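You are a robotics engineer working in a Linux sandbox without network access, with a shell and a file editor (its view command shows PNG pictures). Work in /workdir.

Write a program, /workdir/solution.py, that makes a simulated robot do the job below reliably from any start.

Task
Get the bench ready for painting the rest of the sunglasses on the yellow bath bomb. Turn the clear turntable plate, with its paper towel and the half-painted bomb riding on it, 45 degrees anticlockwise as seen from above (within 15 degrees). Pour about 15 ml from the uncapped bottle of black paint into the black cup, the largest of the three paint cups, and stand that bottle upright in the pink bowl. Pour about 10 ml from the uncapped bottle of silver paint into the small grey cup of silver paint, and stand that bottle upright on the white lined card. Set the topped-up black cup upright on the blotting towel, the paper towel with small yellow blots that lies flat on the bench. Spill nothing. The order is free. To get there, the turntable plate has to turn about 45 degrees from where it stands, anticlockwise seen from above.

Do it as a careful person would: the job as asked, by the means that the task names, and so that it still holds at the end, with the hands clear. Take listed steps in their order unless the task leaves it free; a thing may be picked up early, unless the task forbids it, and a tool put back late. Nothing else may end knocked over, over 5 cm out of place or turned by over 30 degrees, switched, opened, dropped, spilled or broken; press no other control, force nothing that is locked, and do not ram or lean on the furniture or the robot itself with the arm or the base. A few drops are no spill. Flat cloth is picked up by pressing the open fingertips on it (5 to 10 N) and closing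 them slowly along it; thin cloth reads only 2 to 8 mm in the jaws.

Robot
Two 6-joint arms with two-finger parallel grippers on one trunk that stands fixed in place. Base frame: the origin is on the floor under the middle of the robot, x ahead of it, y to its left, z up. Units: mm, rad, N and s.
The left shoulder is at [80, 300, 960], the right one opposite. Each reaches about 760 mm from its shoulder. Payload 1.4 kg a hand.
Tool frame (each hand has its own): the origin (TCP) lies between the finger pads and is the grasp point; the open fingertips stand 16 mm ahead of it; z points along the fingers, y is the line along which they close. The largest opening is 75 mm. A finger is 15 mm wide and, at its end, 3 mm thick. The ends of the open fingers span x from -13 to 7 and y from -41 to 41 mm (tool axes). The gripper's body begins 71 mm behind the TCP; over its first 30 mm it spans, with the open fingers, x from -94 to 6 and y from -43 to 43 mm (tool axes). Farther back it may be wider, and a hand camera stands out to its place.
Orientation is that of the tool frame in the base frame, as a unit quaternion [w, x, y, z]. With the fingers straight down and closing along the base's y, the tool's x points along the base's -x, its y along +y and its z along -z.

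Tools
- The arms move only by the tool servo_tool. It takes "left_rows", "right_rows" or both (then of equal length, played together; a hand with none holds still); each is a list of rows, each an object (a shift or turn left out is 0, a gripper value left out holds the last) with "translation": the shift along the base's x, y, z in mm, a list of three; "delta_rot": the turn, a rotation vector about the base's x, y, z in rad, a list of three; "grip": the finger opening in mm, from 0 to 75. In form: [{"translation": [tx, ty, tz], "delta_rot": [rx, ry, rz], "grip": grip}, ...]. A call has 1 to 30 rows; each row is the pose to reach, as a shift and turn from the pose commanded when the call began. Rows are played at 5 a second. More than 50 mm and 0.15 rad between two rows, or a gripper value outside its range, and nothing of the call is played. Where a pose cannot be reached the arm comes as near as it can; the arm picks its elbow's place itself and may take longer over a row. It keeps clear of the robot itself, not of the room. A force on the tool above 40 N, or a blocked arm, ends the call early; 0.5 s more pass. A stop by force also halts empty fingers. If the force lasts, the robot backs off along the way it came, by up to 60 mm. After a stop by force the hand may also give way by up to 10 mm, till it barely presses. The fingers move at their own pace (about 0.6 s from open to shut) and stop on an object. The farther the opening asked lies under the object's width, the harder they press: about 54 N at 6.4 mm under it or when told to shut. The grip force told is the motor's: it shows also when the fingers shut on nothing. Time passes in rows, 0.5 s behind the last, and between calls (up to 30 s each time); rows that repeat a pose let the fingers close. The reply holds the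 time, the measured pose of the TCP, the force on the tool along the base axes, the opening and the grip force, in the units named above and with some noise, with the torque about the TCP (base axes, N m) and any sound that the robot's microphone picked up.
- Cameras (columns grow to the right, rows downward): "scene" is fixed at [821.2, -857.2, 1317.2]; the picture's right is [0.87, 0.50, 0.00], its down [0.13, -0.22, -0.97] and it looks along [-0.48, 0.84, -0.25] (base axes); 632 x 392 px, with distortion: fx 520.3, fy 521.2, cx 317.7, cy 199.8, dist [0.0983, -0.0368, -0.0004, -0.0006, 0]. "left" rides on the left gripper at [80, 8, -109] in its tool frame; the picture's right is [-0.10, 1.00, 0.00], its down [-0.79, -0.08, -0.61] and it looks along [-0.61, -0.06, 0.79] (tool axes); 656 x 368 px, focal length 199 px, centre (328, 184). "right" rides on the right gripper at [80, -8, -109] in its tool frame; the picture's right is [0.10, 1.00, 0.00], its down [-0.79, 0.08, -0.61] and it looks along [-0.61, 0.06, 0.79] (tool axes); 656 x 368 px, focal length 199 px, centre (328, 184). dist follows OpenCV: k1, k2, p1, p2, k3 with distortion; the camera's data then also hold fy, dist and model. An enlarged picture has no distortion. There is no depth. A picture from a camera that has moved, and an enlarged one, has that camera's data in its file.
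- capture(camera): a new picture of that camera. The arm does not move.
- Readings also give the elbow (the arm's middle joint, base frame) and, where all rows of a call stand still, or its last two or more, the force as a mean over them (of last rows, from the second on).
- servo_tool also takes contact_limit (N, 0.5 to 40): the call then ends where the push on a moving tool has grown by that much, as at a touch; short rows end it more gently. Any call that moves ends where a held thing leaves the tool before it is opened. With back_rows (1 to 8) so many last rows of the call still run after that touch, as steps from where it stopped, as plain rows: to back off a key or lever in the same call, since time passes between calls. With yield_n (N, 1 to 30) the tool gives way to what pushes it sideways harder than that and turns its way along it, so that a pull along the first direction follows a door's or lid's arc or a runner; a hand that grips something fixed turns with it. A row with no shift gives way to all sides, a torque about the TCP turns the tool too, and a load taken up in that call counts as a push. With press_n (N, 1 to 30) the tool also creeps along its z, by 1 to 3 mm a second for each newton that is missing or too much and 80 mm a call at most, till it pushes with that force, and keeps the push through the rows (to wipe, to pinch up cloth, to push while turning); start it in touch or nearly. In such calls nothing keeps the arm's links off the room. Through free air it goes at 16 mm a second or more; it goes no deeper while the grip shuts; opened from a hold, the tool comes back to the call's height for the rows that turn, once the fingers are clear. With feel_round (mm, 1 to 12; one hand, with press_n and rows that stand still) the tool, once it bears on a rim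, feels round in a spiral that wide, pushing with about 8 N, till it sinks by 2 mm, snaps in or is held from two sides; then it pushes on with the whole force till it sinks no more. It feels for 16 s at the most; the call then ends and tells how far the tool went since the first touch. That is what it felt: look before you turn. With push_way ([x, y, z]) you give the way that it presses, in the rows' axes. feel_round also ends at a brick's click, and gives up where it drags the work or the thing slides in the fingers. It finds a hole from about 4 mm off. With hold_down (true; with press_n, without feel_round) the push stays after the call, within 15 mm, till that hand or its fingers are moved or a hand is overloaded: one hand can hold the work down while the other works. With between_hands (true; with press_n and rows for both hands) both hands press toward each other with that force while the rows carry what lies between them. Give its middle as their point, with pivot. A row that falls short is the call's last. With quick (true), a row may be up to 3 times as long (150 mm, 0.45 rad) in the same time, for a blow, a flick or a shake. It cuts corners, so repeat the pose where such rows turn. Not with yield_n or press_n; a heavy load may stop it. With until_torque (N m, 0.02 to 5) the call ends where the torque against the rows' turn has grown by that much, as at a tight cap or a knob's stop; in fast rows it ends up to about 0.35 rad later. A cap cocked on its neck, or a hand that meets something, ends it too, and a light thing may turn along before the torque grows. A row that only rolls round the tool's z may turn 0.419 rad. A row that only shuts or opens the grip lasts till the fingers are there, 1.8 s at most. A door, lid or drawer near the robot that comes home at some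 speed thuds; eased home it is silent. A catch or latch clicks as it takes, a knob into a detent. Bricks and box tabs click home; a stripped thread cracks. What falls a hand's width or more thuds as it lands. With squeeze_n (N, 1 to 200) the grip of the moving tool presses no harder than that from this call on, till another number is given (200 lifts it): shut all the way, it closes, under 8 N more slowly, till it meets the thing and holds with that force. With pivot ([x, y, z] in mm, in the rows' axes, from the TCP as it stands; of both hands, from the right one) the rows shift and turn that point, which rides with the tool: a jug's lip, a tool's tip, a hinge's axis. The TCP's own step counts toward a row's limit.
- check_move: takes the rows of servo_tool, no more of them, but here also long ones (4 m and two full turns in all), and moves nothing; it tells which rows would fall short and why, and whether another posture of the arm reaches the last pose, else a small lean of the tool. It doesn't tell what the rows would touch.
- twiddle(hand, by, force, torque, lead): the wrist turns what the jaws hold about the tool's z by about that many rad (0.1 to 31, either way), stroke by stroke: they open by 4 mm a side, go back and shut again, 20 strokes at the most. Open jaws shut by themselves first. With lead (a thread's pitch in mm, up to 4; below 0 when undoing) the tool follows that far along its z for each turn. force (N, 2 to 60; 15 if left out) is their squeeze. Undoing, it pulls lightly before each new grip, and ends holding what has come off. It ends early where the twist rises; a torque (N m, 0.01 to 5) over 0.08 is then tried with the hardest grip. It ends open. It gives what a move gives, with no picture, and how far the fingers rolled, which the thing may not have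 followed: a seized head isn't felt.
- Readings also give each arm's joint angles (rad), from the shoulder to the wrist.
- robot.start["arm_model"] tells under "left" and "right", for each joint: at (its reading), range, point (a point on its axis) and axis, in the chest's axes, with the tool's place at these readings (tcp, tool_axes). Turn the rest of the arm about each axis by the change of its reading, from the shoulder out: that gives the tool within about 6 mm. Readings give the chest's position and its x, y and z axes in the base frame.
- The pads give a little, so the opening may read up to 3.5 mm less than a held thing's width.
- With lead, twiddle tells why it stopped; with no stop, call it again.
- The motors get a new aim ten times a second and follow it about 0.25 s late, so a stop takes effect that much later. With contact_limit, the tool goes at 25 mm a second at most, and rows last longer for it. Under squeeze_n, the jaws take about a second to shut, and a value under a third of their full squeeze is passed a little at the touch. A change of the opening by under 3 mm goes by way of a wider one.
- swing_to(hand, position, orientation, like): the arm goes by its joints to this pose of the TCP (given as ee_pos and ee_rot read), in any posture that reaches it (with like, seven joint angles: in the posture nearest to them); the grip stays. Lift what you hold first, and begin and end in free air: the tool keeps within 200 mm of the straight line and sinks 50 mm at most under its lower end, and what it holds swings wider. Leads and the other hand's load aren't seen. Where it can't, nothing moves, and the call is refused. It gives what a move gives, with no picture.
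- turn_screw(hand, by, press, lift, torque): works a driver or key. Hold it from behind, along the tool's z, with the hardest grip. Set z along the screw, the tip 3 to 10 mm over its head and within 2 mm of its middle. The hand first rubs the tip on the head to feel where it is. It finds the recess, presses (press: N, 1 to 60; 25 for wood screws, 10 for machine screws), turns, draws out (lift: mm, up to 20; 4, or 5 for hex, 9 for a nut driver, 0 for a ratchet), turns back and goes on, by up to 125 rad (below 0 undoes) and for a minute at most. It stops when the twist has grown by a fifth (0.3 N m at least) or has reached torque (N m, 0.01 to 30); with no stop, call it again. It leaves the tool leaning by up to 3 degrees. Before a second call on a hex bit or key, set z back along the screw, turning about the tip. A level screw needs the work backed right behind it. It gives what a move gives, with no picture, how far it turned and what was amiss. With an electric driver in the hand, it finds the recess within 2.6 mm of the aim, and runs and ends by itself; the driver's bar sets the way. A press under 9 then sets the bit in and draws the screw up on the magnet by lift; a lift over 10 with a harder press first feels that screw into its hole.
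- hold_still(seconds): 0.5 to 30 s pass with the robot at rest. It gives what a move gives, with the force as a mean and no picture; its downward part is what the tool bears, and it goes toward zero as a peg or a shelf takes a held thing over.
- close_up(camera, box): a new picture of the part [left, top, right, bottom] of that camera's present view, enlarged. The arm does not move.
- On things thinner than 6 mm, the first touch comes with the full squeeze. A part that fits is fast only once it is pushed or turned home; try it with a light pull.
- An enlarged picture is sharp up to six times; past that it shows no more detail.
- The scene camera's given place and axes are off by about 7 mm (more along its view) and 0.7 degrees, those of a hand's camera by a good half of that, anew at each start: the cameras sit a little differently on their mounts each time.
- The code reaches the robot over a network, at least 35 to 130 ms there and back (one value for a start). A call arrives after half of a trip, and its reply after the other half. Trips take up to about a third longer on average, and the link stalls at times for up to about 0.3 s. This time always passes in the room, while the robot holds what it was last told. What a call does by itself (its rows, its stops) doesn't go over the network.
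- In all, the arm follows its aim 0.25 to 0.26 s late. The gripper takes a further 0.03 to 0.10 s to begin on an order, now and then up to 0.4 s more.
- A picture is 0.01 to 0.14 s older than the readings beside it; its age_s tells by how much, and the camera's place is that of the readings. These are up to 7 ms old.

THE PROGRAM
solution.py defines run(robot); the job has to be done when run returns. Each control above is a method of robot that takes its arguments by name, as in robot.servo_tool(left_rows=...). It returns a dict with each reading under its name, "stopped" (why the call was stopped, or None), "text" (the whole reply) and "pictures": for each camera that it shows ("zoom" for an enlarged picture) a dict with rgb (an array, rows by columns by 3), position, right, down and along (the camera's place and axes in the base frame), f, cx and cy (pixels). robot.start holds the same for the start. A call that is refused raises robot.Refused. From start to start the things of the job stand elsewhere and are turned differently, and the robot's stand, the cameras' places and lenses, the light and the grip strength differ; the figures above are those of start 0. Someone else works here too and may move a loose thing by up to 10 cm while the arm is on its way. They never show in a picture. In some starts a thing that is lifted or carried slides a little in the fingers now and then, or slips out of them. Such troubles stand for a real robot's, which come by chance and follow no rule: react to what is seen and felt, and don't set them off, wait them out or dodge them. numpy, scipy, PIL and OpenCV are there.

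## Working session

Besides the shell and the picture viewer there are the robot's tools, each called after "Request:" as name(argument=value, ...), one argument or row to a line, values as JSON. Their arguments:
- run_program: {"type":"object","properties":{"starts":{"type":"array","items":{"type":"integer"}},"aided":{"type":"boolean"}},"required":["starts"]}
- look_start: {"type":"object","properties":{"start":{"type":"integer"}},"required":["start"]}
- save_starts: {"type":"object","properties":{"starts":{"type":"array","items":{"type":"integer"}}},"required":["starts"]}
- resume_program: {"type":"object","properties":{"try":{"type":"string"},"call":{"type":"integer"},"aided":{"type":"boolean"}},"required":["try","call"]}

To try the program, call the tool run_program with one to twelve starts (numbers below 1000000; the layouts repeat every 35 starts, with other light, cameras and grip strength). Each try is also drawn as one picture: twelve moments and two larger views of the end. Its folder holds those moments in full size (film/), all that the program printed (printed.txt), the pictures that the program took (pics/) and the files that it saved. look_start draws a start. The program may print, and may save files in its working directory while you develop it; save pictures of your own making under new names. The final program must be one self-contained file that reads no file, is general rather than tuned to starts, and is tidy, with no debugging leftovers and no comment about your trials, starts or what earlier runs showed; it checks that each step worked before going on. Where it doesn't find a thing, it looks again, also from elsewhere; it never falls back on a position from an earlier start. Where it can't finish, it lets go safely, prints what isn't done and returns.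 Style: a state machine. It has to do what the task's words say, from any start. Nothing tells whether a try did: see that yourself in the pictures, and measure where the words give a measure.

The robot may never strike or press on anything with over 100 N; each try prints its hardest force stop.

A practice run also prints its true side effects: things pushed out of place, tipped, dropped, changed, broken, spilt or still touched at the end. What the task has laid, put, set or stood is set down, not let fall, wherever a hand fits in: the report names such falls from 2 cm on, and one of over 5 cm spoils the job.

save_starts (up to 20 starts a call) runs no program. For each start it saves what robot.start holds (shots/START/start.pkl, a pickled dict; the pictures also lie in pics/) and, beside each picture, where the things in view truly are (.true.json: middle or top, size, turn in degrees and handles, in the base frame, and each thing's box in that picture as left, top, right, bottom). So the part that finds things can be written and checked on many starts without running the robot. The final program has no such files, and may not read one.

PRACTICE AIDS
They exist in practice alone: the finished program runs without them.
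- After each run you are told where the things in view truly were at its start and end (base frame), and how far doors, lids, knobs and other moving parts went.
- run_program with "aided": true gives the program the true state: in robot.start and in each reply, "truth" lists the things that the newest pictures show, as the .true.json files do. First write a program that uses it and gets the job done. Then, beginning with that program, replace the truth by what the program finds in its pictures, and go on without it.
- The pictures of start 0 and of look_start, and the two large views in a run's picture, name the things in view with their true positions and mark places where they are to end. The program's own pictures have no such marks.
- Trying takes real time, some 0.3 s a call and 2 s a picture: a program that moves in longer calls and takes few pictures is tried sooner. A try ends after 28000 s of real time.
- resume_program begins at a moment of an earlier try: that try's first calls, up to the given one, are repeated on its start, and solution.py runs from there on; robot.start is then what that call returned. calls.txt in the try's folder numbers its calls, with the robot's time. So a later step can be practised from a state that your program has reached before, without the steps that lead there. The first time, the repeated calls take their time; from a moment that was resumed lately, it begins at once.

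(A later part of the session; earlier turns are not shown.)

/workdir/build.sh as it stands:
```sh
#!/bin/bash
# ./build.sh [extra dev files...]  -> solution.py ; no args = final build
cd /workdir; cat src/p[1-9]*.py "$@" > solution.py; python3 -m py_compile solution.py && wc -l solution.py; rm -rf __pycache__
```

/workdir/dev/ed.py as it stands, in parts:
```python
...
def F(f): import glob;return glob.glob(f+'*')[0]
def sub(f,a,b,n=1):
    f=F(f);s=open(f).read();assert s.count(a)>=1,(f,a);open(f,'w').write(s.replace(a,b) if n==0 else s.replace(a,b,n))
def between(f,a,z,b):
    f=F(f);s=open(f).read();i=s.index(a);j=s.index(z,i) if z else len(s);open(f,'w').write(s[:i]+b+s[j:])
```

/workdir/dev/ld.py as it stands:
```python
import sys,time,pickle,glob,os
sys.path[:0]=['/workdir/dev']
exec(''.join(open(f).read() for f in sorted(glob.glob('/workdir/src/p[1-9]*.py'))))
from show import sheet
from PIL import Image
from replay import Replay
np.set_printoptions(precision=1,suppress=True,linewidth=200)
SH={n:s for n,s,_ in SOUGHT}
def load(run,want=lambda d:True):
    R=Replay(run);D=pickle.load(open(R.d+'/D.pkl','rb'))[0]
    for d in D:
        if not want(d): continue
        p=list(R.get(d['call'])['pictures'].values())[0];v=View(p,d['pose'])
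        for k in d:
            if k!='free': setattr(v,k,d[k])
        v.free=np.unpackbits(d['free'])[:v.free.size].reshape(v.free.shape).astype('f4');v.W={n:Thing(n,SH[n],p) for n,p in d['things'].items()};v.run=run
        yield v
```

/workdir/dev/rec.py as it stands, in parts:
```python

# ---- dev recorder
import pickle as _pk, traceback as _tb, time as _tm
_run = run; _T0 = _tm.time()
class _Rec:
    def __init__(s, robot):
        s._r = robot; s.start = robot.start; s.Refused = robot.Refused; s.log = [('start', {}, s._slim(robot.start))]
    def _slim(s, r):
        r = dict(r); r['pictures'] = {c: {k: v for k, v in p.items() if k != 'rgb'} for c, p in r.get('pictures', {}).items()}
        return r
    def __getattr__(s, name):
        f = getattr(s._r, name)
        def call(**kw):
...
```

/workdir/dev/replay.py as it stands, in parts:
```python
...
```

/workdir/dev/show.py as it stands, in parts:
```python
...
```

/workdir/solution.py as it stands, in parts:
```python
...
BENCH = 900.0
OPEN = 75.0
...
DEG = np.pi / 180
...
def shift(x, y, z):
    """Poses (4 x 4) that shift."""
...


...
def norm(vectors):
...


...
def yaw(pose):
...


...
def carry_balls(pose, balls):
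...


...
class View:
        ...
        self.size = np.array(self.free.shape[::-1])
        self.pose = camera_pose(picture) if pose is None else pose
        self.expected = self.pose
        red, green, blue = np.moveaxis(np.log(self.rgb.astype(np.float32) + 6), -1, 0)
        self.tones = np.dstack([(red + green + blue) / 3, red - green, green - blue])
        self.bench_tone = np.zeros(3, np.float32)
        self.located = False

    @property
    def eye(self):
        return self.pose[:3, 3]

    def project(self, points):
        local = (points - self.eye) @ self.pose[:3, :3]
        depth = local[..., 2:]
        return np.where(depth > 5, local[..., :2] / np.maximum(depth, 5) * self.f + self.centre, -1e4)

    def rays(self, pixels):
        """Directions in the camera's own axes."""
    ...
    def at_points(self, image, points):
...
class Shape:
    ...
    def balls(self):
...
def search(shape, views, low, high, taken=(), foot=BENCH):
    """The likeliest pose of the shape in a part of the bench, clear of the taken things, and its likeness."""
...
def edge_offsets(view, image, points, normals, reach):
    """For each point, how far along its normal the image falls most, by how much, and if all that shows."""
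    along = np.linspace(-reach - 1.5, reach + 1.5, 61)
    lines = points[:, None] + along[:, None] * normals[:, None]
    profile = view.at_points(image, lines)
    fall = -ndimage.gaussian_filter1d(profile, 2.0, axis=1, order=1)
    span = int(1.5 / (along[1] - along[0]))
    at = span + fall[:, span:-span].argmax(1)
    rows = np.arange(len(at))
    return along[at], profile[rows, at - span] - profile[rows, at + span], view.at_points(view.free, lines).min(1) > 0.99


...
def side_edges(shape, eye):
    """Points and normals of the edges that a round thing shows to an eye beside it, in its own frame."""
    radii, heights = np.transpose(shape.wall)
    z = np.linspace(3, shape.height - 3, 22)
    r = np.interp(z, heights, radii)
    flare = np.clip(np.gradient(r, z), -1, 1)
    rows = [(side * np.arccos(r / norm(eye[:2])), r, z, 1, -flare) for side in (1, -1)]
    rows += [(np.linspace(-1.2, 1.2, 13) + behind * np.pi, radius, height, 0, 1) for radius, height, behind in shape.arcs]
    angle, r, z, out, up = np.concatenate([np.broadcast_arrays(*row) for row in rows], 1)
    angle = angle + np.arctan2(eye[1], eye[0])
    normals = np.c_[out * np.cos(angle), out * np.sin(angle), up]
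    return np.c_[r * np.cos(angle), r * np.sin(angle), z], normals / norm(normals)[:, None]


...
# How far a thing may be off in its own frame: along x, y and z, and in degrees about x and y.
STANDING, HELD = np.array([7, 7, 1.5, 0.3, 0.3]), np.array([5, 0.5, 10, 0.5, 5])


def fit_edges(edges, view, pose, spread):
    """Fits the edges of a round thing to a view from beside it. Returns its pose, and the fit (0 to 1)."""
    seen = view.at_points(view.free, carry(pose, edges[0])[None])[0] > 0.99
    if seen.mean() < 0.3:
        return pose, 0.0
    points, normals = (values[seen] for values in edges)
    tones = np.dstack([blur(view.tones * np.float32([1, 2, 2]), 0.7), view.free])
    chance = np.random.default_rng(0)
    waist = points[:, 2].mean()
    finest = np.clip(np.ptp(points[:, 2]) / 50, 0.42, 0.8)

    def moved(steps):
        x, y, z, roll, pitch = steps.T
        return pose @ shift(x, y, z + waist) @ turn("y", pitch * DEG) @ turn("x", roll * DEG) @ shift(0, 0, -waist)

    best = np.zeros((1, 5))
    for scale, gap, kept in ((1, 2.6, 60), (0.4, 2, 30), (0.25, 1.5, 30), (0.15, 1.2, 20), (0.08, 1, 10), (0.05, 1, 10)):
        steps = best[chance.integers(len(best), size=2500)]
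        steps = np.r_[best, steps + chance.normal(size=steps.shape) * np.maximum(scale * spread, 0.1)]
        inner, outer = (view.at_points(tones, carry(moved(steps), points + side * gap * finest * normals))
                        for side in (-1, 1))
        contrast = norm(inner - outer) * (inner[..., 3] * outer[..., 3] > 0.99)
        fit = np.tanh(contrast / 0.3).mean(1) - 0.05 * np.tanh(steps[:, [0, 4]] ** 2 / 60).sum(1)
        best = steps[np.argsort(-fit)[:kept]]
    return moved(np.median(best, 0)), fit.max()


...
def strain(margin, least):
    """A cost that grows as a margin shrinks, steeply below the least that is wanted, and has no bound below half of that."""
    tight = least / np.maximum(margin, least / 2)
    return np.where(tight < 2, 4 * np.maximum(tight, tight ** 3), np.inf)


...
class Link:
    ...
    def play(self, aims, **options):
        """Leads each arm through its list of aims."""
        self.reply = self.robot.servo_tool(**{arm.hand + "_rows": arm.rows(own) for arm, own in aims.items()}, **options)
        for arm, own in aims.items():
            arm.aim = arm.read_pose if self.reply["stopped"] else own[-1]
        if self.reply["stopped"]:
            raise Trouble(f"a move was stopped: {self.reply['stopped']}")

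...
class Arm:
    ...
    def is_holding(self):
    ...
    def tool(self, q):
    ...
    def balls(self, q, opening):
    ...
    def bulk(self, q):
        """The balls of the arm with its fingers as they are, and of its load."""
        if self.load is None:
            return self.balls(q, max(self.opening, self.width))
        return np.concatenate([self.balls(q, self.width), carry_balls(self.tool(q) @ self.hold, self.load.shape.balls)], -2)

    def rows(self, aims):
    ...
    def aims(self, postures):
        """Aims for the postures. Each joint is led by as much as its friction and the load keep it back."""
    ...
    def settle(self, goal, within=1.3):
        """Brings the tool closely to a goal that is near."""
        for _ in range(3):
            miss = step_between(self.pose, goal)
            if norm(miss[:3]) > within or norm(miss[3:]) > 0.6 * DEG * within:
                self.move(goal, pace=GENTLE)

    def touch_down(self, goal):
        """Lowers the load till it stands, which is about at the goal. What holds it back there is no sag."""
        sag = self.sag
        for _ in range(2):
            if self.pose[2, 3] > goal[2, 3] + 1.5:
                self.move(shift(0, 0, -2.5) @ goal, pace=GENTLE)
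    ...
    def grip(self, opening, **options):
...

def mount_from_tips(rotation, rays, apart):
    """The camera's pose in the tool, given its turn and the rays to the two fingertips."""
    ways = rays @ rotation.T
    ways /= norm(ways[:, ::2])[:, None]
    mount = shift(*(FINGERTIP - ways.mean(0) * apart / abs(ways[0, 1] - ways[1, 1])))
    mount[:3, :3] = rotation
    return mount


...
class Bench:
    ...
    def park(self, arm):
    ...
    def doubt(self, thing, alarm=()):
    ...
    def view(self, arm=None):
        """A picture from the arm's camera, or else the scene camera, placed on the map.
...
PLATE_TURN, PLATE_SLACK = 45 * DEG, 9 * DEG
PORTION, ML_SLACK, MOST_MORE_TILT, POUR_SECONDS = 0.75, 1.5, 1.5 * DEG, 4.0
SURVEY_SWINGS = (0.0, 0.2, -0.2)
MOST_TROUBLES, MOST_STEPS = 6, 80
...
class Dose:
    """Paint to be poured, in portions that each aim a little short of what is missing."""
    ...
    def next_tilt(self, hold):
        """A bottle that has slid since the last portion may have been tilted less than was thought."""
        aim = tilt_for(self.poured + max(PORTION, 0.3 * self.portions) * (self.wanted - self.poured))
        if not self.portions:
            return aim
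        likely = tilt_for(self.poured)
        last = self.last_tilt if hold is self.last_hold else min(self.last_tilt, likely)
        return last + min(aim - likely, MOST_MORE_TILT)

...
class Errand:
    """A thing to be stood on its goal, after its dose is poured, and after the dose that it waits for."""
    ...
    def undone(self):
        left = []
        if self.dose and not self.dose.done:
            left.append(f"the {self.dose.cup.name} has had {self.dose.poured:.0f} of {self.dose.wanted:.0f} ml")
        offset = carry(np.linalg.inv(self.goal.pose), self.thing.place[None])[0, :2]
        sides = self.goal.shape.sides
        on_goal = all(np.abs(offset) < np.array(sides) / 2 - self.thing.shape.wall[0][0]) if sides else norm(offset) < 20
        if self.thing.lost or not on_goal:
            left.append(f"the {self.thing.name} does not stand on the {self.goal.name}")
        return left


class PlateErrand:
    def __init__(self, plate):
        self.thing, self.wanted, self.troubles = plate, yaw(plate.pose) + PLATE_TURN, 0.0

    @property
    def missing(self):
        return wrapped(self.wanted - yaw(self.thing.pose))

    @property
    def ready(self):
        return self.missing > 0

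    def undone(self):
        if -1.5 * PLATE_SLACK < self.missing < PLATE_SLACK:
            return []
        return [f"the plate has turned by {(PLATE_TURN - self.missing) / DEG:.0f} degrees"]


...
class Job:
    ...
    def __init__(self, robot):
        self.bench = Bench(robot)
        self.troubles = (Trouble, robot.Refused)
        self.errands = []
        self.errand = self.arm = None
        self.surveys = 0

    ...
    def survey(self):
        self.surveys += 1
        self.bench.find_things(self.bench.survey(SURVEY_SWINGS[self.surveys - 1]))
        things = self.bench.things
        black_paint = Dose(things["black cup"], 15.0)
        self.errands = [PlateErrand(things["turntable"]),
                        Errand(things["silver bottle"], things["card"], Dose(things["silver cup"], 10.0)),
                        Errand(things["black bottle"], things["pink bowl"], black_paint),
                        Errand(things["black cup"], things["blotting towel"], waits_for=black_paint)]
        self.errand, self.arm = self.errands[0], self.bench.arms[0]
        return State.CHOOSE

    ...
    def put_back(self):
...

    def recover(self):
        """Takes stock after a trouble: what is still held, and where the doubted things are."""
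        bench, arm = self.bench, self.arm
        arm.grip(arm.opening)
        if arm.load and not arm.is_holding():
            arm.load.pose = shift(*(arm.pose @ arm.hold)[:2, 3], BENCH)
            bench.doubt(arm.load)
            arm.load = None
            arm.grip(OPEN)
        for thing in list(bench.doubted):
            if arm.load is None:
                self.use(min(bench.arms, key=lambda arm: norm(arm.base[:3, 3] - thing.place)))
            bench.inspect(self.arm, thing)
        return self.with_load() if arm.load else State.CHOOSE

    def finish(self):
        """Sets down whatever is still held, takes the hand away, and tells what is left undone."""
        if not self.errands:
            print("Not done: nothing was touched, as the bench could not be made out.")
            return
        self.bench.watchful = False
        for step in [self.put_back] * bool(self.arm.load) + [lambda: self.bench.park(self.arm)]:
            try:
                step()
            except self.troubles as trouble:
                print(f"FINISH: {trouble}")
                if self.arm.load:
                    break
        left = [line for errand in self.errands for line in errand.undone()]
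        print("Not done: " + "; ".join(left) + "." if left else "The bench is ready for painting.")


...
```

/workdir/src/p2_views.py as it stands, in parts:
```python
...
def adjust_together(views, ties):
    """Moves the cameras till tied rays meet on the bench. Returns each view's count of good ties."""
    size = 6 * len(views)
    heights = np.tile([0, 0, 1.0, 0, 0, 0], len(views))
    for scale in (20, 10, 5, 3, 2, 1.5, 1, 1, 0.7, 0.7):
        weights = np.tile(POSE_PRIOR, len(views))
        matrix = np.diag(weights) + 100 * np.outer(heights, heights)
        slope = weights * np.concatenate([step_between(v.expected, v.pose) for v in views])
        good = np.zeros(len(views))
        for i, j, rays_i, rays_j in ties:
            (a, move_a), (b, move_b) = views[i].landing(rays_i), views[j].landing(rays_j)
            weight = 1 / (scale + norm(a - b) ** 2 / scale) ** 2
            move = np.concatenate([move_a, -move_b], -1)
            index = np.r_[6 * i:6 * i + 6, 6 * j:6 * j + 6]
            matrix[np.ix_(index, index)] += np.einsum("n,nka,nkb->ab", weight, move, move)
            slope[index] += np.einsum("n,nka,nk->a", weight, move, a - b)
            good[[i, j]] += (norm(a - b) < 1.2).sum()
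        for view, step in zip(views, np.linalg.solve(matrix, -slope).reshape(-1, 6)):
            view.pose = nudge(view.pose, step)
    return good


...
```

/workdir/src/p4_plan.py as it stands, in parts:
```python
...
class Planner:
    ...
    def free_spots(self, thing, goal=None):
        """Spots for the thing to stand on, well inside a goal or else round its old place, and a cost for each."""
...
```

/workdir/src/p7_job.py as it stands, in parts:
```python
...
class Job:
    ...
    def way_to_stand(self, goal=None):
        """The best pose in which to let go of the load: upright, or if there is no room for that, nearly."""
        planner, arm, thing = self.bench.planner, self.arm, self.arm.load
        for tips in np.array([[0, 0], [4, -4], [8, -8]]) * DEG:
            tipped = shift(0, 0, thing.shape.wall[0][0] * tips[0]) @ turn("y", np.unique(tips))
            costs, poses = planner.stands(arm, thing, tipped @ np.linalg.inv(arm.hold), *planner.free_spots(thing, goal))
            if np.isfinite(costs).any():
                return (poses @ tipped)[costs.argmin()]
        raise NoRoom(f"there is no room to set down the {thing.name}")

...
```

```bash
cd /workdir; for d in runs/01[2345]_*; do echo -n "$d: "; grep -h DOSE $d/trace.txt 2>/dev/null | awk '{ if ($6!="0.00") printf "%s %s@%s | ", substr($4,1,1), $6, $8 }'; echo; done
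```

```text
runs/012_start10: 
runs/012_start11: 
runs/012_start13: 
runs/012_start14: 
runs/012_start15: 
runs/012_start16: 
runs/012_start5: 
runs/012_start9: 
runs/013_start13: s 8.67@84.89 | b 11.53@86.28 | b 13.95@87.30 | 
runs/013_start14: s 6.57@85.03 | s 9.14@86.07 | b 10.91@86.14 | b 11.78@87.15 | b 14.21@87.76 | 
runs/013_start15: s 3.40@84.99 | s 8.67@86.33 | b 10.21@86.13 | b 13.69@87.45 | 
runs/013_start16: s 6.39@84.90 | s 9.94@85.55 | b 11.21@86.43 | b 12.31@87.36 | b 13.20@87.81 | b 13.42@87.76 | b 13.65@88.28 | 
runs/013_start17: s 7.84@84.86 | s 7.84@85.36 | s 7.84@85.36 | s 7.84@85.36 | s 10.30@85.73 | b 7.29@86.65 | b 7.49@86.52 | b 8.54@86.53 | b 10.66@87.88 | b 12.62@89.01 | b 12.62@88.10 | b 13.73@89.49 | 
runs/013_start18: s 5.93@84.70 | s 7.02@85.64 | s 10.10@85.65 | b 12.47@86.05 | b 12.91@86.88 | b 13.80@87.34 | 
runs/013_start19: s 7.84@84.94 | s 7.84@84.94 | s 7.84@85.55 | s 11.84@86.11 | b 2.49@86.06 | b 2.49@86.06 | b 2.49@84.67 | b 2.49@84.54 | b 4.26@84.37 | b 7.10@85.17 | b 8.77@86.43 | b 8.77@86.43 | b 8.77@87.14 | b 9.62@86.98 | b 12.21@87.20 | b 13.76@88.19 | 
runs/013_start20: s 7.38@84.78 | s 11.53@85.61 | b 10.28@86.36 | b 12.05@87.68 | b 15.47@88.62 | 
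runs/013_start21: s 6.41@85.17 | s 9.63@85.52 | b 9.78@86.24 | b 9.99@86.24 | b 12.81@87.21 | b 12.59@87.67 | b 12.81@88.48 | b 12.59@87.85 | b 13.47@87.97 | b 17.55@88.85 | 
runs/013_start22: s 5.04@84.88 | s 6.75@86.00 | s 9.83@86.54 | b 10.63@86.15 | b 12.59@87.17 | b 13.25@88.00 | b 15.94@88.40 | 
runs/013_start23: s 7.18@84.90 | s 7.18@85.40 | s 7.65@85.63 | s 9.44@86.28 | b 7.53@86.28 | b 10.72@86.41 | b 11.59@87.60 | b 12.69@88.18 | b 13.35@88.67 | b 14.93@89.37 | 
runs/013_start24: s 8.16@84.85 | s 8.32@85.38 | s 9.47@85.92 | b 11.47@86.07 | b 12.12@86.89 | b 13.22@87.61 | b 14.77@88.16 | 
runs/014_start25: s 9.17@85.05 | b 12.84@86.20 | b 12.62@86.20 | b 11.09@86.66 | b 11.09@87.37 | b 11.74@88.42 | b 15.98@89.87 | 
runs/014_start27: s 9.80@85.12 | b 11.74@86.26 | b 12.18@87.07 | b 14.85@87.92 | 
runs/014_start29: s 7.31@84.97 | s 8.75@85.96 | b 9.64@86.15 | b 12.91@87.62 | b 14.02@88.11 | 
runs/014_start30: s 7.52@84.92 | s 7.68@85.42 | s 9.80@86.00 | b 11.09@86.15 | b 12.18@87.32 | b 13.28@87.57 | b 13.51@88.01 | 
runs/014_start31: s 8.19@84.75 | s 8.35@85.27 | s 9.17@85.63 | b 11.74@86.16 | b 12.40@87.13 | b 13.95@87.65 | 
runs/014_start32: s 5.43@84.75 | s 9.99@86.32 | b 7.33@86.05 | b 11.37@87.34 | b 11.59@87.41 | b 11.81@87.46 | b 12.03@87.88 | b 12.03@87.70 | b 12.24@88.06 | b 12.91@88.36 | b 13.13@88.39 | b 14.25@89.74 | 
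runs/014_start33: s 5.62@84.92 | s 5.62@84.92 | s 7.81@85.57 | s 7.33@85.89 | s 8.78@85.77 | b 9.83@86.28 | b 13.54@87.58 | 
runs/014_start34: s 7.00@85.17 | b 9.54@86.03 | b 14.10@87.42 | s 10.91@85.73 | 
runs/014_start37: s 6.26@85.11 | s 12.71@86.12 | b 10.42@86.37 | b 13.69@87.67 | 
runs/014_start40: s 8.00@85.18 | s 9.47@85.72 | b 10.42@86.24 | b 12.81@87.43 | b 14.14@87.80 | 
runs/014_start50: s 8.65@85.03 | b 9.38@85.95 | b 12.40@87.38 | b 12.62@87.38 | b 13.51@87.57 | 
runs/014_start59: s 6.84@84.88 | s 10.91@85.50 | b 10.85@86.36 | b 12.59@87.70 | b 15.04@88.17 | 
runs/015_start32: s 8.00@85.10 | s 9.30@85.68 | b 10.29@86.39 | b 14.25@87.80 | 
runs/015_start34: s 8.59@85.19 | b 11.50@86.74 | b 14.59@87.95 | 
runs/015_start35: s 7.02@84.89 | s 8.78@85.54 | b 12.37@86.60 | b 14.14@87.47 | 
runs/015_start36: s 9.80@85.23 | b 10.31@86.65 | b 12.76@88.31 | b 15.97@89.14 | 
runs/015_start37: s 4.82@85.13 | s 12.95@86.48 | b 12.40@86.37 | b 14.40@87.42 | 
runs/015_start38: s 4.41@85.41 | s 4.56@85.41 | s 5.31@85.59 | s 5.47@85.59 | b 10.21@86.60 | b 11.28@88.07 | b 13.92@89.28 | s 5.01@85.59 | s 10.27@85.55 | 
runs/015_start39: s 6.50@85.16 | s 10.88@86.14 | b 9.81@86.36 | b 12.62@87.57 | b 15.08@88.14 | 
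runs/015_start41: s 5.95@84.74 | s 10.13@85.56 | b 11.59@86.27 | b 13.35@87.55 | b 15.15@88.05 | 
runs/015_start45: s 6.08@84.98 | s 10.94@85.83 | b 13.99@86.44 | 
runs/015_start59: s 5.91@84.78 | s 8.27@85.62 | s 10.74@86.32 | b 12.77@86.43 | b 13.44@87.10 | b 13.88@87.55 | 
```

```bash
cd /workdir; ls runs | tail -30; ls runs/015_* | head -30; cat dev/ed.py; cat dev/bl.py | head -60
```

```text
013_start17
013_start18
013_start19
013_start20
013_start21
013_start22
013_start23
013_start24
014_start25
014_start27
014_start29
014_start30
014_start31
014_start32
014_start33
014_start34
014_start37
014_start40
014_start50
014_start59
015_start32
015_start34
015_start35
015_start36
015_start37
015_start38
015_start39
015_start41
015_start45
015_start59
runs/015_start32:
D.pkl
calls.txt
film
film.png
log.pkl
pics
printed.txt
solution.py
trace.txt

runs/015_start34:
D.pkl
calls.txt
film
film.png
log.pkl
pics
printed.txt
solution.py
trace.txt

runs/015_start35:
D.pkl
calls.txt
film
film.png
log.pkl
pics
printed.txt
import os;os.chdir('/workdir/src')
def F(f): import glob;return glob.glob(f+'*')[0]
def sub(f,a,b,n=1):
    f=F(f);s=open(f).read();assert s.count(a)>=1,(f,a);open(f,'w').write(s.replace(a,b) if n==0 else s.replace(a,b,n))
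def between(f,a,z,b):
    f=F(f);s=open(f).read();i=s.index(a);j=s.index(z,i) if z else len(s);open(f,'w').write(s[:i]+b+s[j:])
# bl.py colour run... : near wall of the held bottle, unwrapped, before and after pouring; green = expected from the cup gauge
exec(open('/workdir/dev/ld.py').read())
col=sys.argv[1];ims=[[],[]];lab=[]
for run in sys.argv[2:]:
    T=open(f'/workdir/runs/{run}/trace.txt').read().split('\n')
    ml=float([x for x in T if 'DOSE '+col in x][-1].split()[5])
    D=[d for d in pickle.load(open(f'/workdir/runs/{run}/D.pkl','rb'))[0] if d['tag']=='view' and d['load']==col+' bottle']
    for k,v in enumerate(load(run,lambda d:d['call'] in (D[1]['call'],D[-1]['call']))):
        held=v.tool@v.hold;e=(np.linalg.inv(held)@v.pose)[:3,3];H=np.arange(54,20,-0.1);a=np.arctan2(e[1],e[0])+np.linspace(-1.3,1.3,130)
        P=carry(held,np.stack(np.broadcast_arrays(18.3*np.cos(a),18.3*np.sin(a),H[:,None]),-1))
        im=v.at_points(v.rgb,P).astype('f4');im=(255*np.clip((im-np.percentile(im,2))/np.ptp(np.percentile(im,[2,98])),0,1)**.8).astype('u1')
        for z in range(25,55,5): y=int((54-z)*10);im[y,:8]=(255,0,0);cv2.putText(im,str(z),(10,y+4),0,.35,(255,0,0))
        im[int((54-45.5+k*ml/.995)*10),50:80:2]=(0,255,0)
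        ims[k].append(im)
    lab.append('%s %.1f'%(run[9:],ml))
sheet(ims[0]+ims[1],len(lab),lab*2,1.0)
```

```bash
cd /workdir; awk '/== POUR silver/{p=1} /== PLACE silver/{p=0} p' runs/015_start37/trace.txt | cut -c1-230
```

```text
87 133.5 == POUR silver bottle
88 138.2   went right [ 387.7  -87.5 1063.3] [0.65, 0.18, -0.21, -0.46, -0.34, -0.58]
89 138.2 view right True [ 1.5  0.2  0.9  0.  -0.3 -0.2]  held [ 387.2  -87.5 1066.6] 19.51 TRUE [380.0, -89.0, 1067.0] 19 w 35.80
89 138.2   search [412.6  33.4] 0.00 0.57
90 138.2   refine [414.6  36.8] -0.00 0.71
90 138.2   level 9.80 ml 11.50
90 138.2 !! FAKE silver cup pour 35
90 138.2 DOSE silver cup 0.00 at 0.00 next 85.08
91 142.3   went right [343.9  68.4 984.8] [0.9, 0.55, -0.45, -0.38, -0.21, -1.33]
92 142.3 view right True [ 1.4  0.9 -1.2  0.   0.  -0.1] {'silver cup': 0.6} held [343.7  69.7 985.9] 39.70 TRUE [338.0, 68.0, 987.0] 40 w 35.80
92 142.3 !! Moved('the silver cup does not show where it was')
92 142.3 == RECOVER silver bottle
93 144.2   grip 0.00 w 35.80 f 50.80 z 983.53
94 147.7   went right [ 351.8  -89.3 1063.4] [0.72, 0.08, -0.1, -0.44, -0.37, -0.64]
95 147.7 view right True [-2.8  0.1  0.4  0.1 -0.   0.3] {'silver cup': 0.38} held [ 346.8  -88.1 1065.7] 19.83 TRUE [340.0, -89.0, 1066.0] 20 w 35.80
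95 147.7   search [415.6  35.8] 0.00 0.55
96 147.7   refine [415.5  37.6] -0.00 0.62
96 147.7 INSPECTED silver cup [415.5  37.6 900. ] -0.00 TRUE [410.0, 35.0, 914.0] 0
96 147.7 == POUR silver bottle
97 150.4   went right [ 387.2  -88.8 1061.9] [0.65, 0.19, -0.22, -0.46, -0.34, -0.57]
98 150.4 view right True [ 0.2 -0.2 -0.2 -0.   0.1 -0. ]  held [ 385.2  -88.8 1063.2] 20.07 TRUE [378.0, -90.0, 1063.0] 20 w 35.80
98 150.4   search [415.5  37.6] 0.00 0.58
99 150.4   refine [414.6  37.2] 0.00 0.71
99 150.4   level 9.70 ml 11.37
99 150.4 DOSE silver cup 0.00 at 0.00 next 85.08
100 154.6   went right [379.5  67.8 981.7] [0.83, 0.67, -0.63, -0.33, -0.19, -1.27]
101 154.6 view right True [ 3.4  0.1 -1.3 -0.1 -0.1 -0.2]  held [381.5  67.9 983.1] 39.81 TRUE [375.0, 66.0, 984.0] 40 w 35.80
102 154.6   edges held [ 1.   0.3  0.6  0.2  0.5 -0. ] 0.90
102 154.6   settle [-4.3  0.6  2.7  0.4 -0.1  0.4] -> [-4.3  0.6  2.7  0.4 -0.1  0.4]
103 158.9   move 90 [-1.4  0.2  1.3  0.   0.5 -0. ] sag [ 0 -6 -2 -1  5 -2]
104 158.9 view None True [ 0.1  0.   0.  -0.   0.   0. ] {'black bottle': 0.14}
105 158.9 view left True [-0.1  0.2 -0.2 -0.  -0.  -0. ] 
106 158.9 view right True [-1.6 -0.1 -0.3 -0.1 -0.2  0.1]  held [368.6  75.5 950.3] 74.31 TRUE [363.0, 73.0, 952.0] 74 w 35.80
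111 168.8   move 60 [-0.3  0.1  0.4  0.  -0.1 -0.1] sag [-1 -7  6 -9 14  0]
113 177.5   move 90 [ 0.4 -0.7 -2.9 -0.8 -0.4 -0.1] sag [ 2 -4  7 -9  3  0]
113 177.5 == POUR silver bottle
114 181.0   went right [ 386.   -87.7 1058.9] [0.65, 0.18, -0.21, -0.46, -0.34, -0.58]
115 181.0 view right True [-2.   0.7  0.5  0.4  0.2  0.2]  held [ 381.6  -86.  1060.9] 20.60 TRUE [374.0, -87.0, 1061.0] 20 w 35.80
115 181.0   search [414.6  37.2] 0.00 0.56
116 181.0   refine [415.7  37.6] -0.00 0.71
116 181.0   level 13.00 ml 16.18
116 181.0 DOSE silver cup 4.82 at 85.13 next 86.34
117 185.3   went right [379.6  68.8 981.4] [0.83, 0.67, -0.64, -0.32, -0.19, -1.27]
118 185.3 view right True [ 3.5 -0.7 -1.4 -0.2 -0.  -0.3]  held [381.6  67.8 982.6] 39.88 TRUE [376.0, 66.0, 984.0] 40 w 35.80
119 185.3   edges held [ 0.3 -0.1  0.1  0.1 -0.   0. ] 0.91
119 185.3   settle [-3.3  1.2  3.2  0.6 -0.3  0.2] -> [-3.3  1.2  3.2  0.6 -0.3  0.2]
120 189.7   move 90 [-0.9  1.1 -0.8  0.1  0.6  0.1] sag [ 1 -5  1 -5  4  0]
121 189.7 view None True [ 0.  0. -0.  0.  0.  0.] {'black bottle': 0.17}
122 189.7 view left True [-0.  -0.   0.2 -0.  -0.1  0. ] 
123 189.7 view right True [-1.8  0.2 -1.1 -0.2 -0.2  0.2]  held [368.9  75.4 951.5] 74.22 TRUE [364.0, 73.0, 953.0] 74 w 35.80
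129 201.5   move 60 [ 0.2  0.5  0.5  0.1 -0.3  0.3] sag [-1 -2 -2 -2 13  5]
131 210.4   move 90 [ 0.6 -0.6 -2.7 -0.6 -0.3 -0.3] sag [ 1  1  0 -3  4  2]
131 210.4 == POUR silver bottle
132 214.0   went right [ 387.6  -87.2 1059.4] [0.65, 0.19, -0.22, -0.46, -0.34, -0.57]
133 214.0 view right True [-2.   0.8  1.4  0.4  0.1  0.2]  held [ 383.2  -85.2 1062.3] 20.63 TRUE [376.0, -86.0, 1062.0] 20 w 35.50
133 214.0   search [415.7  37.6] 0.00 0.56
134 214.0   refine [414.7  37.2] 0.00 0.75
134 214.0   level 17.90 ml 24.31
134 214.0 DOSE silver cup 12.95 at 86.48 next 85.41
```

```bash
cd /workdir; cat dev/ga.py; cat dev/ld.py; cat dev/po3.py | head -40
```

```text
# ga.py colour run... : unwrapped cup wall for each gauge picture
exec(open('/workdir/dev/ld.py').read())
import re
def gauges(run,col):
    T=open(f'/workdir/runs/{run}/trace.txt').read().split('\n');out={}
    for i,l in enumerate(T):
        if 'DOSE '+col in l:
            r=[x for x in T[:i] if 'refine' in x][-1]
            out[int(l.split()[0])]=(np.array(re.search(r'\[(.*?)\]',r).group(1).split(),float),float(l.split()[5]))
    for v in load(run,lambda d:d['call'] in out and d['tag']=='close'):
        cup=v.W[col+' cup'];cup.pose=shift(*out[v.call][0],BENCH);yield v,cup,out[v.call][1]
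if __name__=='__main__':
    ims=[];lab=[]
    for run in sys.argv[2:]:
        for v,cup,ml in gauges(run,sys.argv[1]):
            H=np.arange(cup.shape.height+3,2,-0.1);e=v.eye-cup.place;a=np.arctan2(-e[1],-e[0])+np.linspace(-1.6,1.6,150)
            r=inner_radius(cup,H)[:,None]
            P=cup.place+np.stack(np.broadcast_arrays(r*np.cos(a),r*np.sin(a),H[:,None]),-1)
            im=v.at_points(v.rgb,P).astype('f4');im=(255*np.clip(im/np.percentile(im,90),0,1)**.8).astype('u1')
            lv=paint_level(cup,v);y=int((H[0]-lv)*10);im[y,:12]=(255,0,0);im[y,-12:]=(255,0,0);im[y,72:78]=(255,0,0)
            ims.append(im);lab.append('%s:%d %.1f %.1fml'%(run[9:],v.call,lv,ml))
    sheet(ims,min(len(ims),9),lab,1.0)
import sys,time,pickle,glob,os
sys.path[:0]=['/workdir/dev']
exec(''.join(open(f).read() for f in sorted(glob.glob('/workdir/src/p[1-9]*.py'))))
from show import sheet
from PIL import Image
from replay import Replay
np.set_printoptions(precision=1,suppress=True,linewidth=200)
SH={n:s for n,s,_ in SOUGHT}
def load(run,want=lambda d:True):
    R=Replay(run);D=pickle.load(open(R.d+'/D.pkl','rb'))[0]
    for d in D:
        if not want(d): continue
        p=list(R.get(d['call'])['pictures'].values())[0];v=View(p,d['pose'])
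        for k in d:
            if k!='free': setattr(v,k,d[k])
        v.free=np.unpackbits(d['free'])[:v.free.size].reshape(v.free.shape).astype('f4');v.W={n:Thing(n,SH[n],p) for n,p in d['things'].items()};v.run=run
        yield v
import glob,numpy as np
np.set_printoptions(precision=2,suppress=True)
for col in ('silver','black'):
    F=[];S=[];T3=[]
    for rd in sorted(glob.glob('/workdir/runs/01[3-9]*')+glob.glob('/workdir/runs/02*')):
        try: T=open(rd+'/trace.txt').read().split('\n')
        except Exception: continue
        if any('slid' in l or 'no room' in l for l in T if 'bottle' in l or 'pour' in l): continue
        d=[(float(l.split()[5]),float(l.split()[7])) for l in T if 'DOSE '+col in l];d=[x for x in d if x[0]>0.5]
        d=[x for i,x in enumerate(d) if i==0 or x[1]!=d[i-1][1]]
        if d: F.append(d[0])
        if len(d)>1: S.append(d[0]+d[1])
        for a,b in zip(d[1:],d[2:4]): T3.append(a+b)
    F,S,T3=map(np.array,(F,S,T3));print(col,'first',len(F),F.mean(0),F.std(0),np.polyfit(F[:,1]-F[:,1].mean(),F[:,0],1),F[:,0].min(),F[:,0].max())
    for n,A in (('second',S),('third+',T3)):
        m=A.mean(0);X=np.c_[np.ones(len(A)),A[:,[0,1,3]]-m[[0,1,3]]];c=np.linalg.lstsq(X,A[:,2],rcond=None)[0];print(' ',n,len(A),'mean V1,t1,V2,t2',m,'coef 1,V1,t1,t2',c,'res',np.std(A[:,2]-X@c))
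        print('   ',' '.join('%.1f+%.1f°>%.1f'%(a[0],a[3]-a[1],a[2]) for a in A[np.argsort(A[:,0])]))
```

```bash
cd /workdir; OMP_NUM_THREADS=1 python3 dev/po3.py; OMP_NUM_THREADS=1 python3 dev/ga.py silver 015_start37 014_start37 015_start45
```

```text
silver first 24 [ 6.83 84.94] [1.48 0.14] [2.12 6.83] 3.4 9.8
  second 21 mean V1,t1,V2,t2 [ 6.45 84.92  9.33 85.78] coef 1,V1,t1,t2 [9.33 0.55 3.13 3.06] res 1.3877147339240792
    3.4+1.3°>8.7 4.8+1.4°>12.9 5.0+1.1°>6.8 5.4+1.6°>10.0 5.6+0.6°>7.8 5.9+0.8°>8.3 5.9+0.9°>7.0 6.1+0.8°>10.9 6.3+1.0°>12.7 6.4+0.6°>9.9 6.5+1.0°>10.9 6.6+1.0°>9.1 6.8+0.6°>10.9 7.0+0.7°>8.8 7.2+0.5°>7.2 7.3+1.0°>8.8 7.4+0.8°>11.5 7.5+0.5°>7.7 8.0+0.6°>9.3 8.2+0.5°>8.3 8.2+0.5°>8.3
  third+ 10 mean V1,t1,V2,t2 [ 7.64 85.58  9.23 85.96] coef 1,V1,t1,t2 [9.23 0.36 0.31 1.52] res 0.8708060156179216
    6.8+0.5°>9.8 7.0+0.0°>10.1 7.2+0.2°>7.7 7.3+-0.1°>8.8 7.7+0.7°>9.4 7.7+0.6°>9.8 7.8+0.3°>7.3 8.3+0.7°>10.7 8.3+0.5°>9.5 8.3+0.4°>9.2
black first 24 [10.87 86.29] [1.47 0.16] [ 2.38 10.87] 7.33 13.99
  second 23 mean V1,t1,V2,t2 [10.73 86.28 12.81 87.36] coef 1,V1,t1,t2 [12.81  0.36  0.24  1.11] res 0.6678276557819217
    7.3+1.3°>11.4 7.5+0.1°>10.7 9.6+1.5°>12.9 9.8+1.2°>12.6 9.8+1.3°>13.5 10.2+1.3°>13.7 10.3+1.3°>12.1 10.3+1.4°>14.2 10.3+1.7°>12.8 10.4+1.3°>13.7 10.6+1.0°>12.6 10.8+1.3°>12.6 10.9+1.0°>11.8 11.1+1.2°>12.2 11.2+0.9°>12.3 11.5+0.8°>12.1 11.5+1.0°>13.9 11.7+0.8°>12.2 11.7+1.0°>12.4 12.4+0.9°>14.1 12.4+1.0°>14.4 12.5+0.8°>12.9 12.8+0.7°>13.4
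  third+ 22 mean V1,t1,V2,t2 [12.41 87.4  13.84 87.93] coef 1,V1,t1,t2 [13.84  0.88 -0.76  2.32] res 0.652391386621964
    10.7+1.2°>11.6 11.4+0.1°>11.6 11.6+0.0°>11.8 11.6+0.6°>12.7 11.8+0.6°>14.2 12.1+0.9°>15.5 12.1+0.7°>13.2 12.2+0.9°>14.8 12.2+0.2°>13.3 12.3+0.5°>13.2 12.4+0.5°>13.9 12.6+0.8°>13.2 12.6+0.5°>15.0 12.6+0.6°>15.1 12.8+0.8°>16.0 12.9+0.5°>13.8 12.9+0.5°>14.0 13.2+-0.0°>13.4 13.2+0.5°>14.8 13.2+0.4°>15.9 13.3+0.4°>13.5 13.4+0.5°>13.9
```

View /workdir/v/a.png

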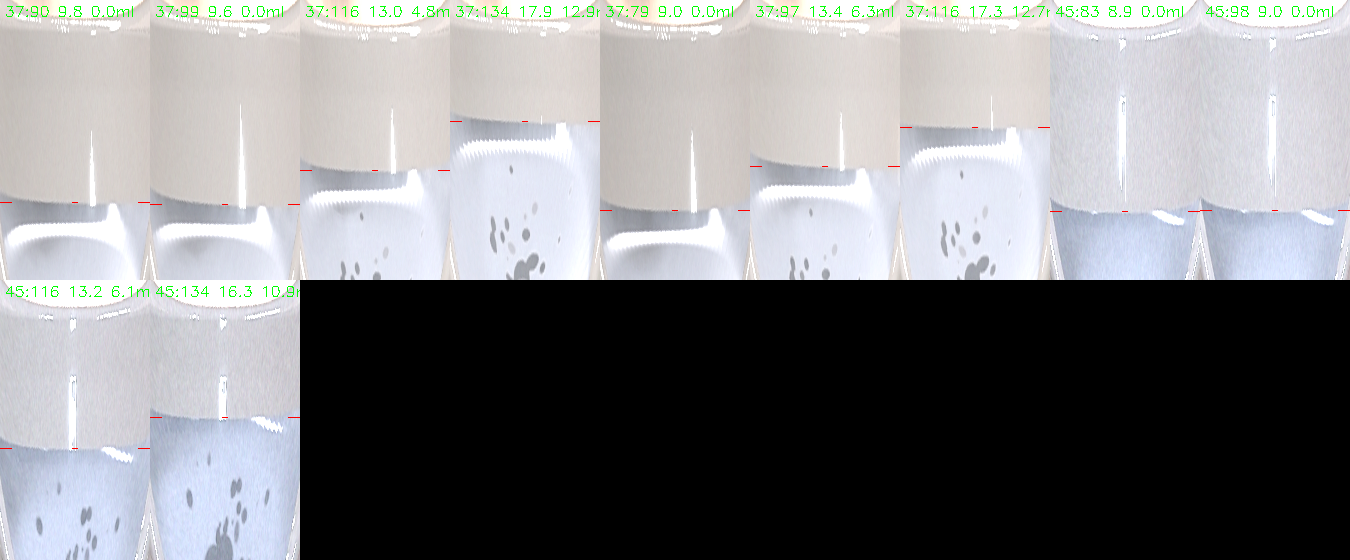

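```bash
cd /workdir; cp -r src /tmp/src_015; cat > /tmp/e1.py <<'EOF'
exec(open('/workdir/dev/ed.py').read())
sub('p7','PORTION, ML_SLACK, MOST_MORE_TILT, POUR_SECONDS = 0.75, 1.5, 1.5 * DEG, 4.0\n',
 'PORTION, ML_SLACK, POUR_SECONDS = 0.75, 1.5, 4.0\n# The most by which one portion is tilted farther than the last, for each millilitre of the dose.\nMOST_MORE_TILT = 0.085 * DEG\n')
sub('p7','min(aim - likely, MOST_MORE_TILT)','min(aim - likely, MOST_MORE_TILT * self.wanted)')
sub('p7','''    @property
    def done(self):
        return self.poured''','''    def __str__(self):
        return f"the {self.cup.name} has had {self.poured:.1f} of {self.wanted:.0f} ml"

    @property
    def done(self):
        return self.poured''')
sub('p7','''        left = []
        if self.dose and not self.dose.done:
            left.append(f"the {self.dose.cup.name} has had {self.dose.poured:.0f} of {self.dose.wanted:.0f} ml")
''','''        left = [str(self.dose)] if self.dose and not self.dose.done else []
''')
sub('p7','''class PlateErrand:
    def __init__(self, plate):
        self.thing, self.wanted, self.troubles = plate, yaw(plate.pose) + PLATE_TURN, 0.0
''','''class PlateErrand:
    """The plate to be turned from where it stands now."""

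    def __init__(self, plate):
        self.thing, self.wanted, self.troubles = plate, yaw(plate.pose) + PLATE_TURN, 0.0

    def __str__(self):
        return f"the plate has turned by {(PLATE_TURN - self.missing) / DEG:.0f} of {PLATE_TURN / DEG:.0f} degrees"
''')
sub('p7','''        if -1.5 * PLATE_SLACK < self.missing < PLATE_SLACK:
            return []
        return [f"the plate has turned by {(PLATE_TURN - self.missing) / DEG:.0f} degrees"]
''','''        return [] if -1.5 * PLATE_SLACK < self.missing < PLATE_SLACK else [str(self)]
''')
sub('p7','''        self.errands = []
''','''        self.errands, self.measures = [], []
''')
sub('p7','''        black_paint = Dose(things["black cup"], 15.0)
        self.errands = [PlateErrand(things["turntable"]),
                        Errand(things["silver bottle"], things["card"], Dose(things["silver cup"], 10.0)),
                        Errand(things["black bottle"], things["pink bowl"], black_paint),
                        Errand(things["black cup"], things["blotting towel"], waits_for=black_paint)]
        self.errand, self.arm = self.errands[0], self.bench.arms[0]
''','''        plate = PlateErrand(things["turntable"])
        silver_paint, black_paint = Dose(things["silver cup"], 10.0), Dose(things["black cup"], 15.0)
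        self.measures = [plate, silver_paint, black_paint]
        self.errands = [plate,
                        Errand(things["silver bottle"], things["card"], silver_paint),
                        Errand(things["black bottle"], things["pink bowl"], black_paint),
                        Errand(things["black cup"], things["blotting towel"], waits_for=black_paint)]
        self.errand, self.arm = plate, self.bench.arms[0]
''')
sub('p7','''        left = [line for errand in self.errands for line in errand.undone()]
''','''        print("Measured: " + "; ".join(map(str, self.measures)) + ".")
        left = [line for errand in self.errands for line in errand.undone()]
''')
EOF
python3 /tmp/e1.py; ./build.sh; awk 'length>120{print FILENAME": "FNR": "length}' src/*.py; python3 -m pyflakes solution.py 2>&1 | head; python3 -m pycodestyle --max-line-length=125 solution.py 2>&1 | head; grep -n -B3 '^# -----' solution.py | cut -c1-80
```

```text
1811 solution.py
src/p3_find.py: 173: 121
src/p3_find.py: 209: 122
src/p3_find.py: 252: 121
src/p4_plan.py: 62: 125
src/p5_arm.py: 17: 121
src/p5_arm.py: 93: 124
src/p7_job.py: 70: 121
src/p7_job.py: 271: 121
python3.13: No module named pyflakes
python3.13: No module named pycodestyle
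33-    """No way was found that is within reach and clear of everything."""
34-
35-
36:# ---------------------------------------------------------------- poses
--
119-    return [a.ravel() for a in np.meshgrid(*axes, indexing="ij")]
120-
121-
122:# ---------------------------------------------------------------- the arm's
--
216-            + [carry_balls(tool, part) for part in gripper])
217-
218-
219:# ---------------------------------------------------------------- pictures 
--
444-            view.pose = view.expected
445-
446-
447:# ---------------------------------------------------------------- finding t
--
781-    return cells
782-
783-
784:# ---------------------------------------------------------------- planning
--
1027-            cost = np.where(norm(eyes - eyes[cost.argmin()]) < 120, np.inf,
1028-
1029-
1030:# ---------------------------------------------------------------- driving 
--
1256-        view.pose = view.expected = in_base(fit.x, view.pose) if view.locat
1257-
1258-
1259:# ---------------------------------------------------------------- keeping 
--
1460-            if slide > 3:
1461-                raise Moved(f"the {arm.load.name} has slid in the fingers")
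1462-
1463:# ---------------------------------------------------------------- the job
```

```bash
cd /workdir; cat > /tmp/e2.py <<'EOF'
exec(open('/workdir/dev/ed.py').read())
sub('p3','''    return along[at], profile[rows, at - span] - profile[rows, at + span], view.at_points(view.free, lines).min(1) > 0.99
''','''    contrast = profile[rows, at - span] - profile[rows, at + span]
    return along[at], contrast, view.at_points(view.free, lines).min(1) > 0.99
''')
sub('p3','''    rows += [(np.linspace(-1.2, 1.2, 13) + behind * np.pi, radius, height, 0, 1) for radius, height, behind in shape.arcs]
''','''    rows += [(np.linspace(-1.2, 1.2, 13) + behind * np.pi, radius, height, 0, 1)
             for radius, height, behind in shape.arcs]
''')
sub('p3','''STANDING, HELD = np.array([7, 7, 1.5, 0.3, 0.3]), np.array([5, 0.5, 10, 0.5, 5])
''','''STANDING, HELD = np.array([7, 7, 1.5, 0.3, 0.3]), np.array([5, 0.5, 10, 0.5, 5])
# For each round of a fit: the share of that which is searched, the width of an edge, and the poses kept.
FIT_ROUNDS = ((1, 2.6, 60), (0.4, 2, 30), (0.25, 1.5, 30), (0.15, 1.2, 20), (0.08, 1, 10), (0.05, 1, 10))
''')
sub('p3','in ((1, 2.6, 60), (0.4, 2, 30), (0.25, 1.5, 30), (0.15, 1.2, 20), (0.08, 1, 10), (0.05, 1, 10)):','in FIT_ROUNDS:')
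sub('p4','"""A cost that grows as a margin shrinks, steeply below the least that is wanted, and has no bound below half of that."""',
 '"""A cost that grows as a margin shrinks: steeply below the least wanted, without bound below half of that."""')
sub('p5','''        self.reply = self.robot.servo_tool(**{arm.hand + "_rows": arm.rows(own) for arm, own in aims.items()}, **options)
''','''        rows = {arm.hand + "_rows": arm.rows(own) for arm, own in aims.items()}
        self.reply = self.robot.servo_tool(**rows, **options)
''')
sub('p5','''        return np.concatenate([self.balls(q, self.width), carry_balls(self.tool(q) @ self.hold, self.load.shape.balls)], -2)
''','''        load = carry_balls(self.tool(q) @ self.hold, self.load.shape.balls)
        return np.concatenate([self.balls(q, self.width), load], -2)
''')
sub('p5','def mount_from_tips(rotation, rays, apart):','def mount_from_tips(rotation, rays, span):')
sub('p5','ways.mean(0) * apart /','ways.mean(0) * span /')
sub('p7','''        sides = self.goal.shape.sides
        on_goal = all(np.abs(offset) < np.array(sides) / 2 - self.thing.shape.wall[0][0]) if sides else norm(offset) < 20
''','''        sides = self.goal.shape.sides
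        on_goal = all(np.abs(offset) < np.array(sides) / 2 - self.thing.shape.foot) if sides else norm(offset) < 20
''')
sub('p7','thing.shape.wall[0][0]','thing.shape.foot',0)
sub('p3','''    @property
    def height(self):''','''    @property
    def foot(self):
        return self.wall[0][0]

    @property
    def height(self):''')
between('p7','        for step in [self.put_back]','        print("Measured','''        for _ in range(3):
            try:
                self.note_loss()
                if self.arm.load:
                    self.put_back()
                self.bench.park(self.arm)
                break
            except self.troubles as trouble:
                print(f"FINISH: {trouble}")
''')
between('p7','    def recover(self):','        for thing in list(bench.doubted):','''    def note_loss(self):
        """A load that has left the fingers is to be looked for under the hand."""
        arm = self.arm
        if arm.load and not arm.is_holding():
            arm.load.pose = shift(*(arm.pose @ arm.hold)[:2, 3], BENCH)
            self.bench.doubt(arm.load)
            arm.load = None
            arm.grip(OPEN)

    def recover(self):
        """Takes stock after a trouble: what is still held, and where the doubted things are."""
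        bench, arm = self.bench, self.arm
        arm.grip(arm.opening)
        self.note_loss()
''')
s=open(F('p6')).read().rstrip('\n')+'\n\n\n';open(F('p6'),'w').write(s)
EOF
python3 /tmp/e2.py; ./build.sh; awk 'length>120{print FILENAME": "FNR": "length}' src/*.py
python3 - <<'EOF'
import ast,collections,re
s=open('/workdir/solution.py').read();t=ast.parse(s)
words=collections.Counter(re.findall(r'[A-Za-z_]\w*',s))
names=set()
for n in ast.walk(t):
    if isinstance(n,(ast.FunctionDef,ast.ClassDef)): names.add(n.name)
    if isinstance(n,ast.Name) and isinstance(n.ctx,ast.Store): names.add(n.id)
    if isinstance(n,ast.Attribute) and isinstance(n.ctx,ast.Store): names.add(n.attr)
print([n for n in names if words[n]<2])
for f in ast.walk(t):
    if isinstance(f,ast.FunctionDef):
        st={n.id for n in ast.walk(f) if isinstance(n,ast.Name) and isinstance(n.ctx,ast.Store)}|{a.arg for a in f.args.args}
        ld={n.id for n in ast.walk(f) if isinstance(n,ast.Name) and isinstance(n.ctx,ast.Load)}
        u=st-ld-{'_','self','cls'}
        if u: print(f.name,u)
print([l for l in s.split('\n') if re.search(r'(?i)\b(start|trial|run|try|debug|todo)s?\b',l)])
EOF
```

```text
1829 solution.py
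src/p7_job.py: 271: 121
['pick', 'recover', 'choose']
adjust_together {'size'}
likeness {'score'}
['        self.robot, self.reply = robot, robot.start', '            try:', '    """The tilt at which about so many millilitres have run out of a bottle."""', '    def run(self):', '            try:', '        try:', '        try:', '            try:', 'def run(robot):', '    Job(robot).run()']
```

```bash
cd /workdir; cat > /tmp/e3.py <<'EOF'
exec(open('/workdir/dev/ed.py').read())
sub('p2','    size = 6 * len(views)\n','')
sub('p7','''        planner, arm, thing = self.bench.planner, self.arm, self.arm.load
        for tips in''','''        planner, arm, thing = self.bench.planner, self.arm, self.arm.load
        spots, extra = planner.free_spots(thing, goal)
        for tips in''')
sub('p7','tipped @ np.linalg.inv(arm.hold), *planner.free_spots(thing, goal))','tipped @ np.linalg.inv(arm.hold), spots, extra)')
EOF
python3 /tmp/e3.py; awk 'length>120{print FILENAME": "FNR": "length}' src/*.py; ./build.sh dev/trace.py dev/rec.py
```

```text
1908 solution.py
```

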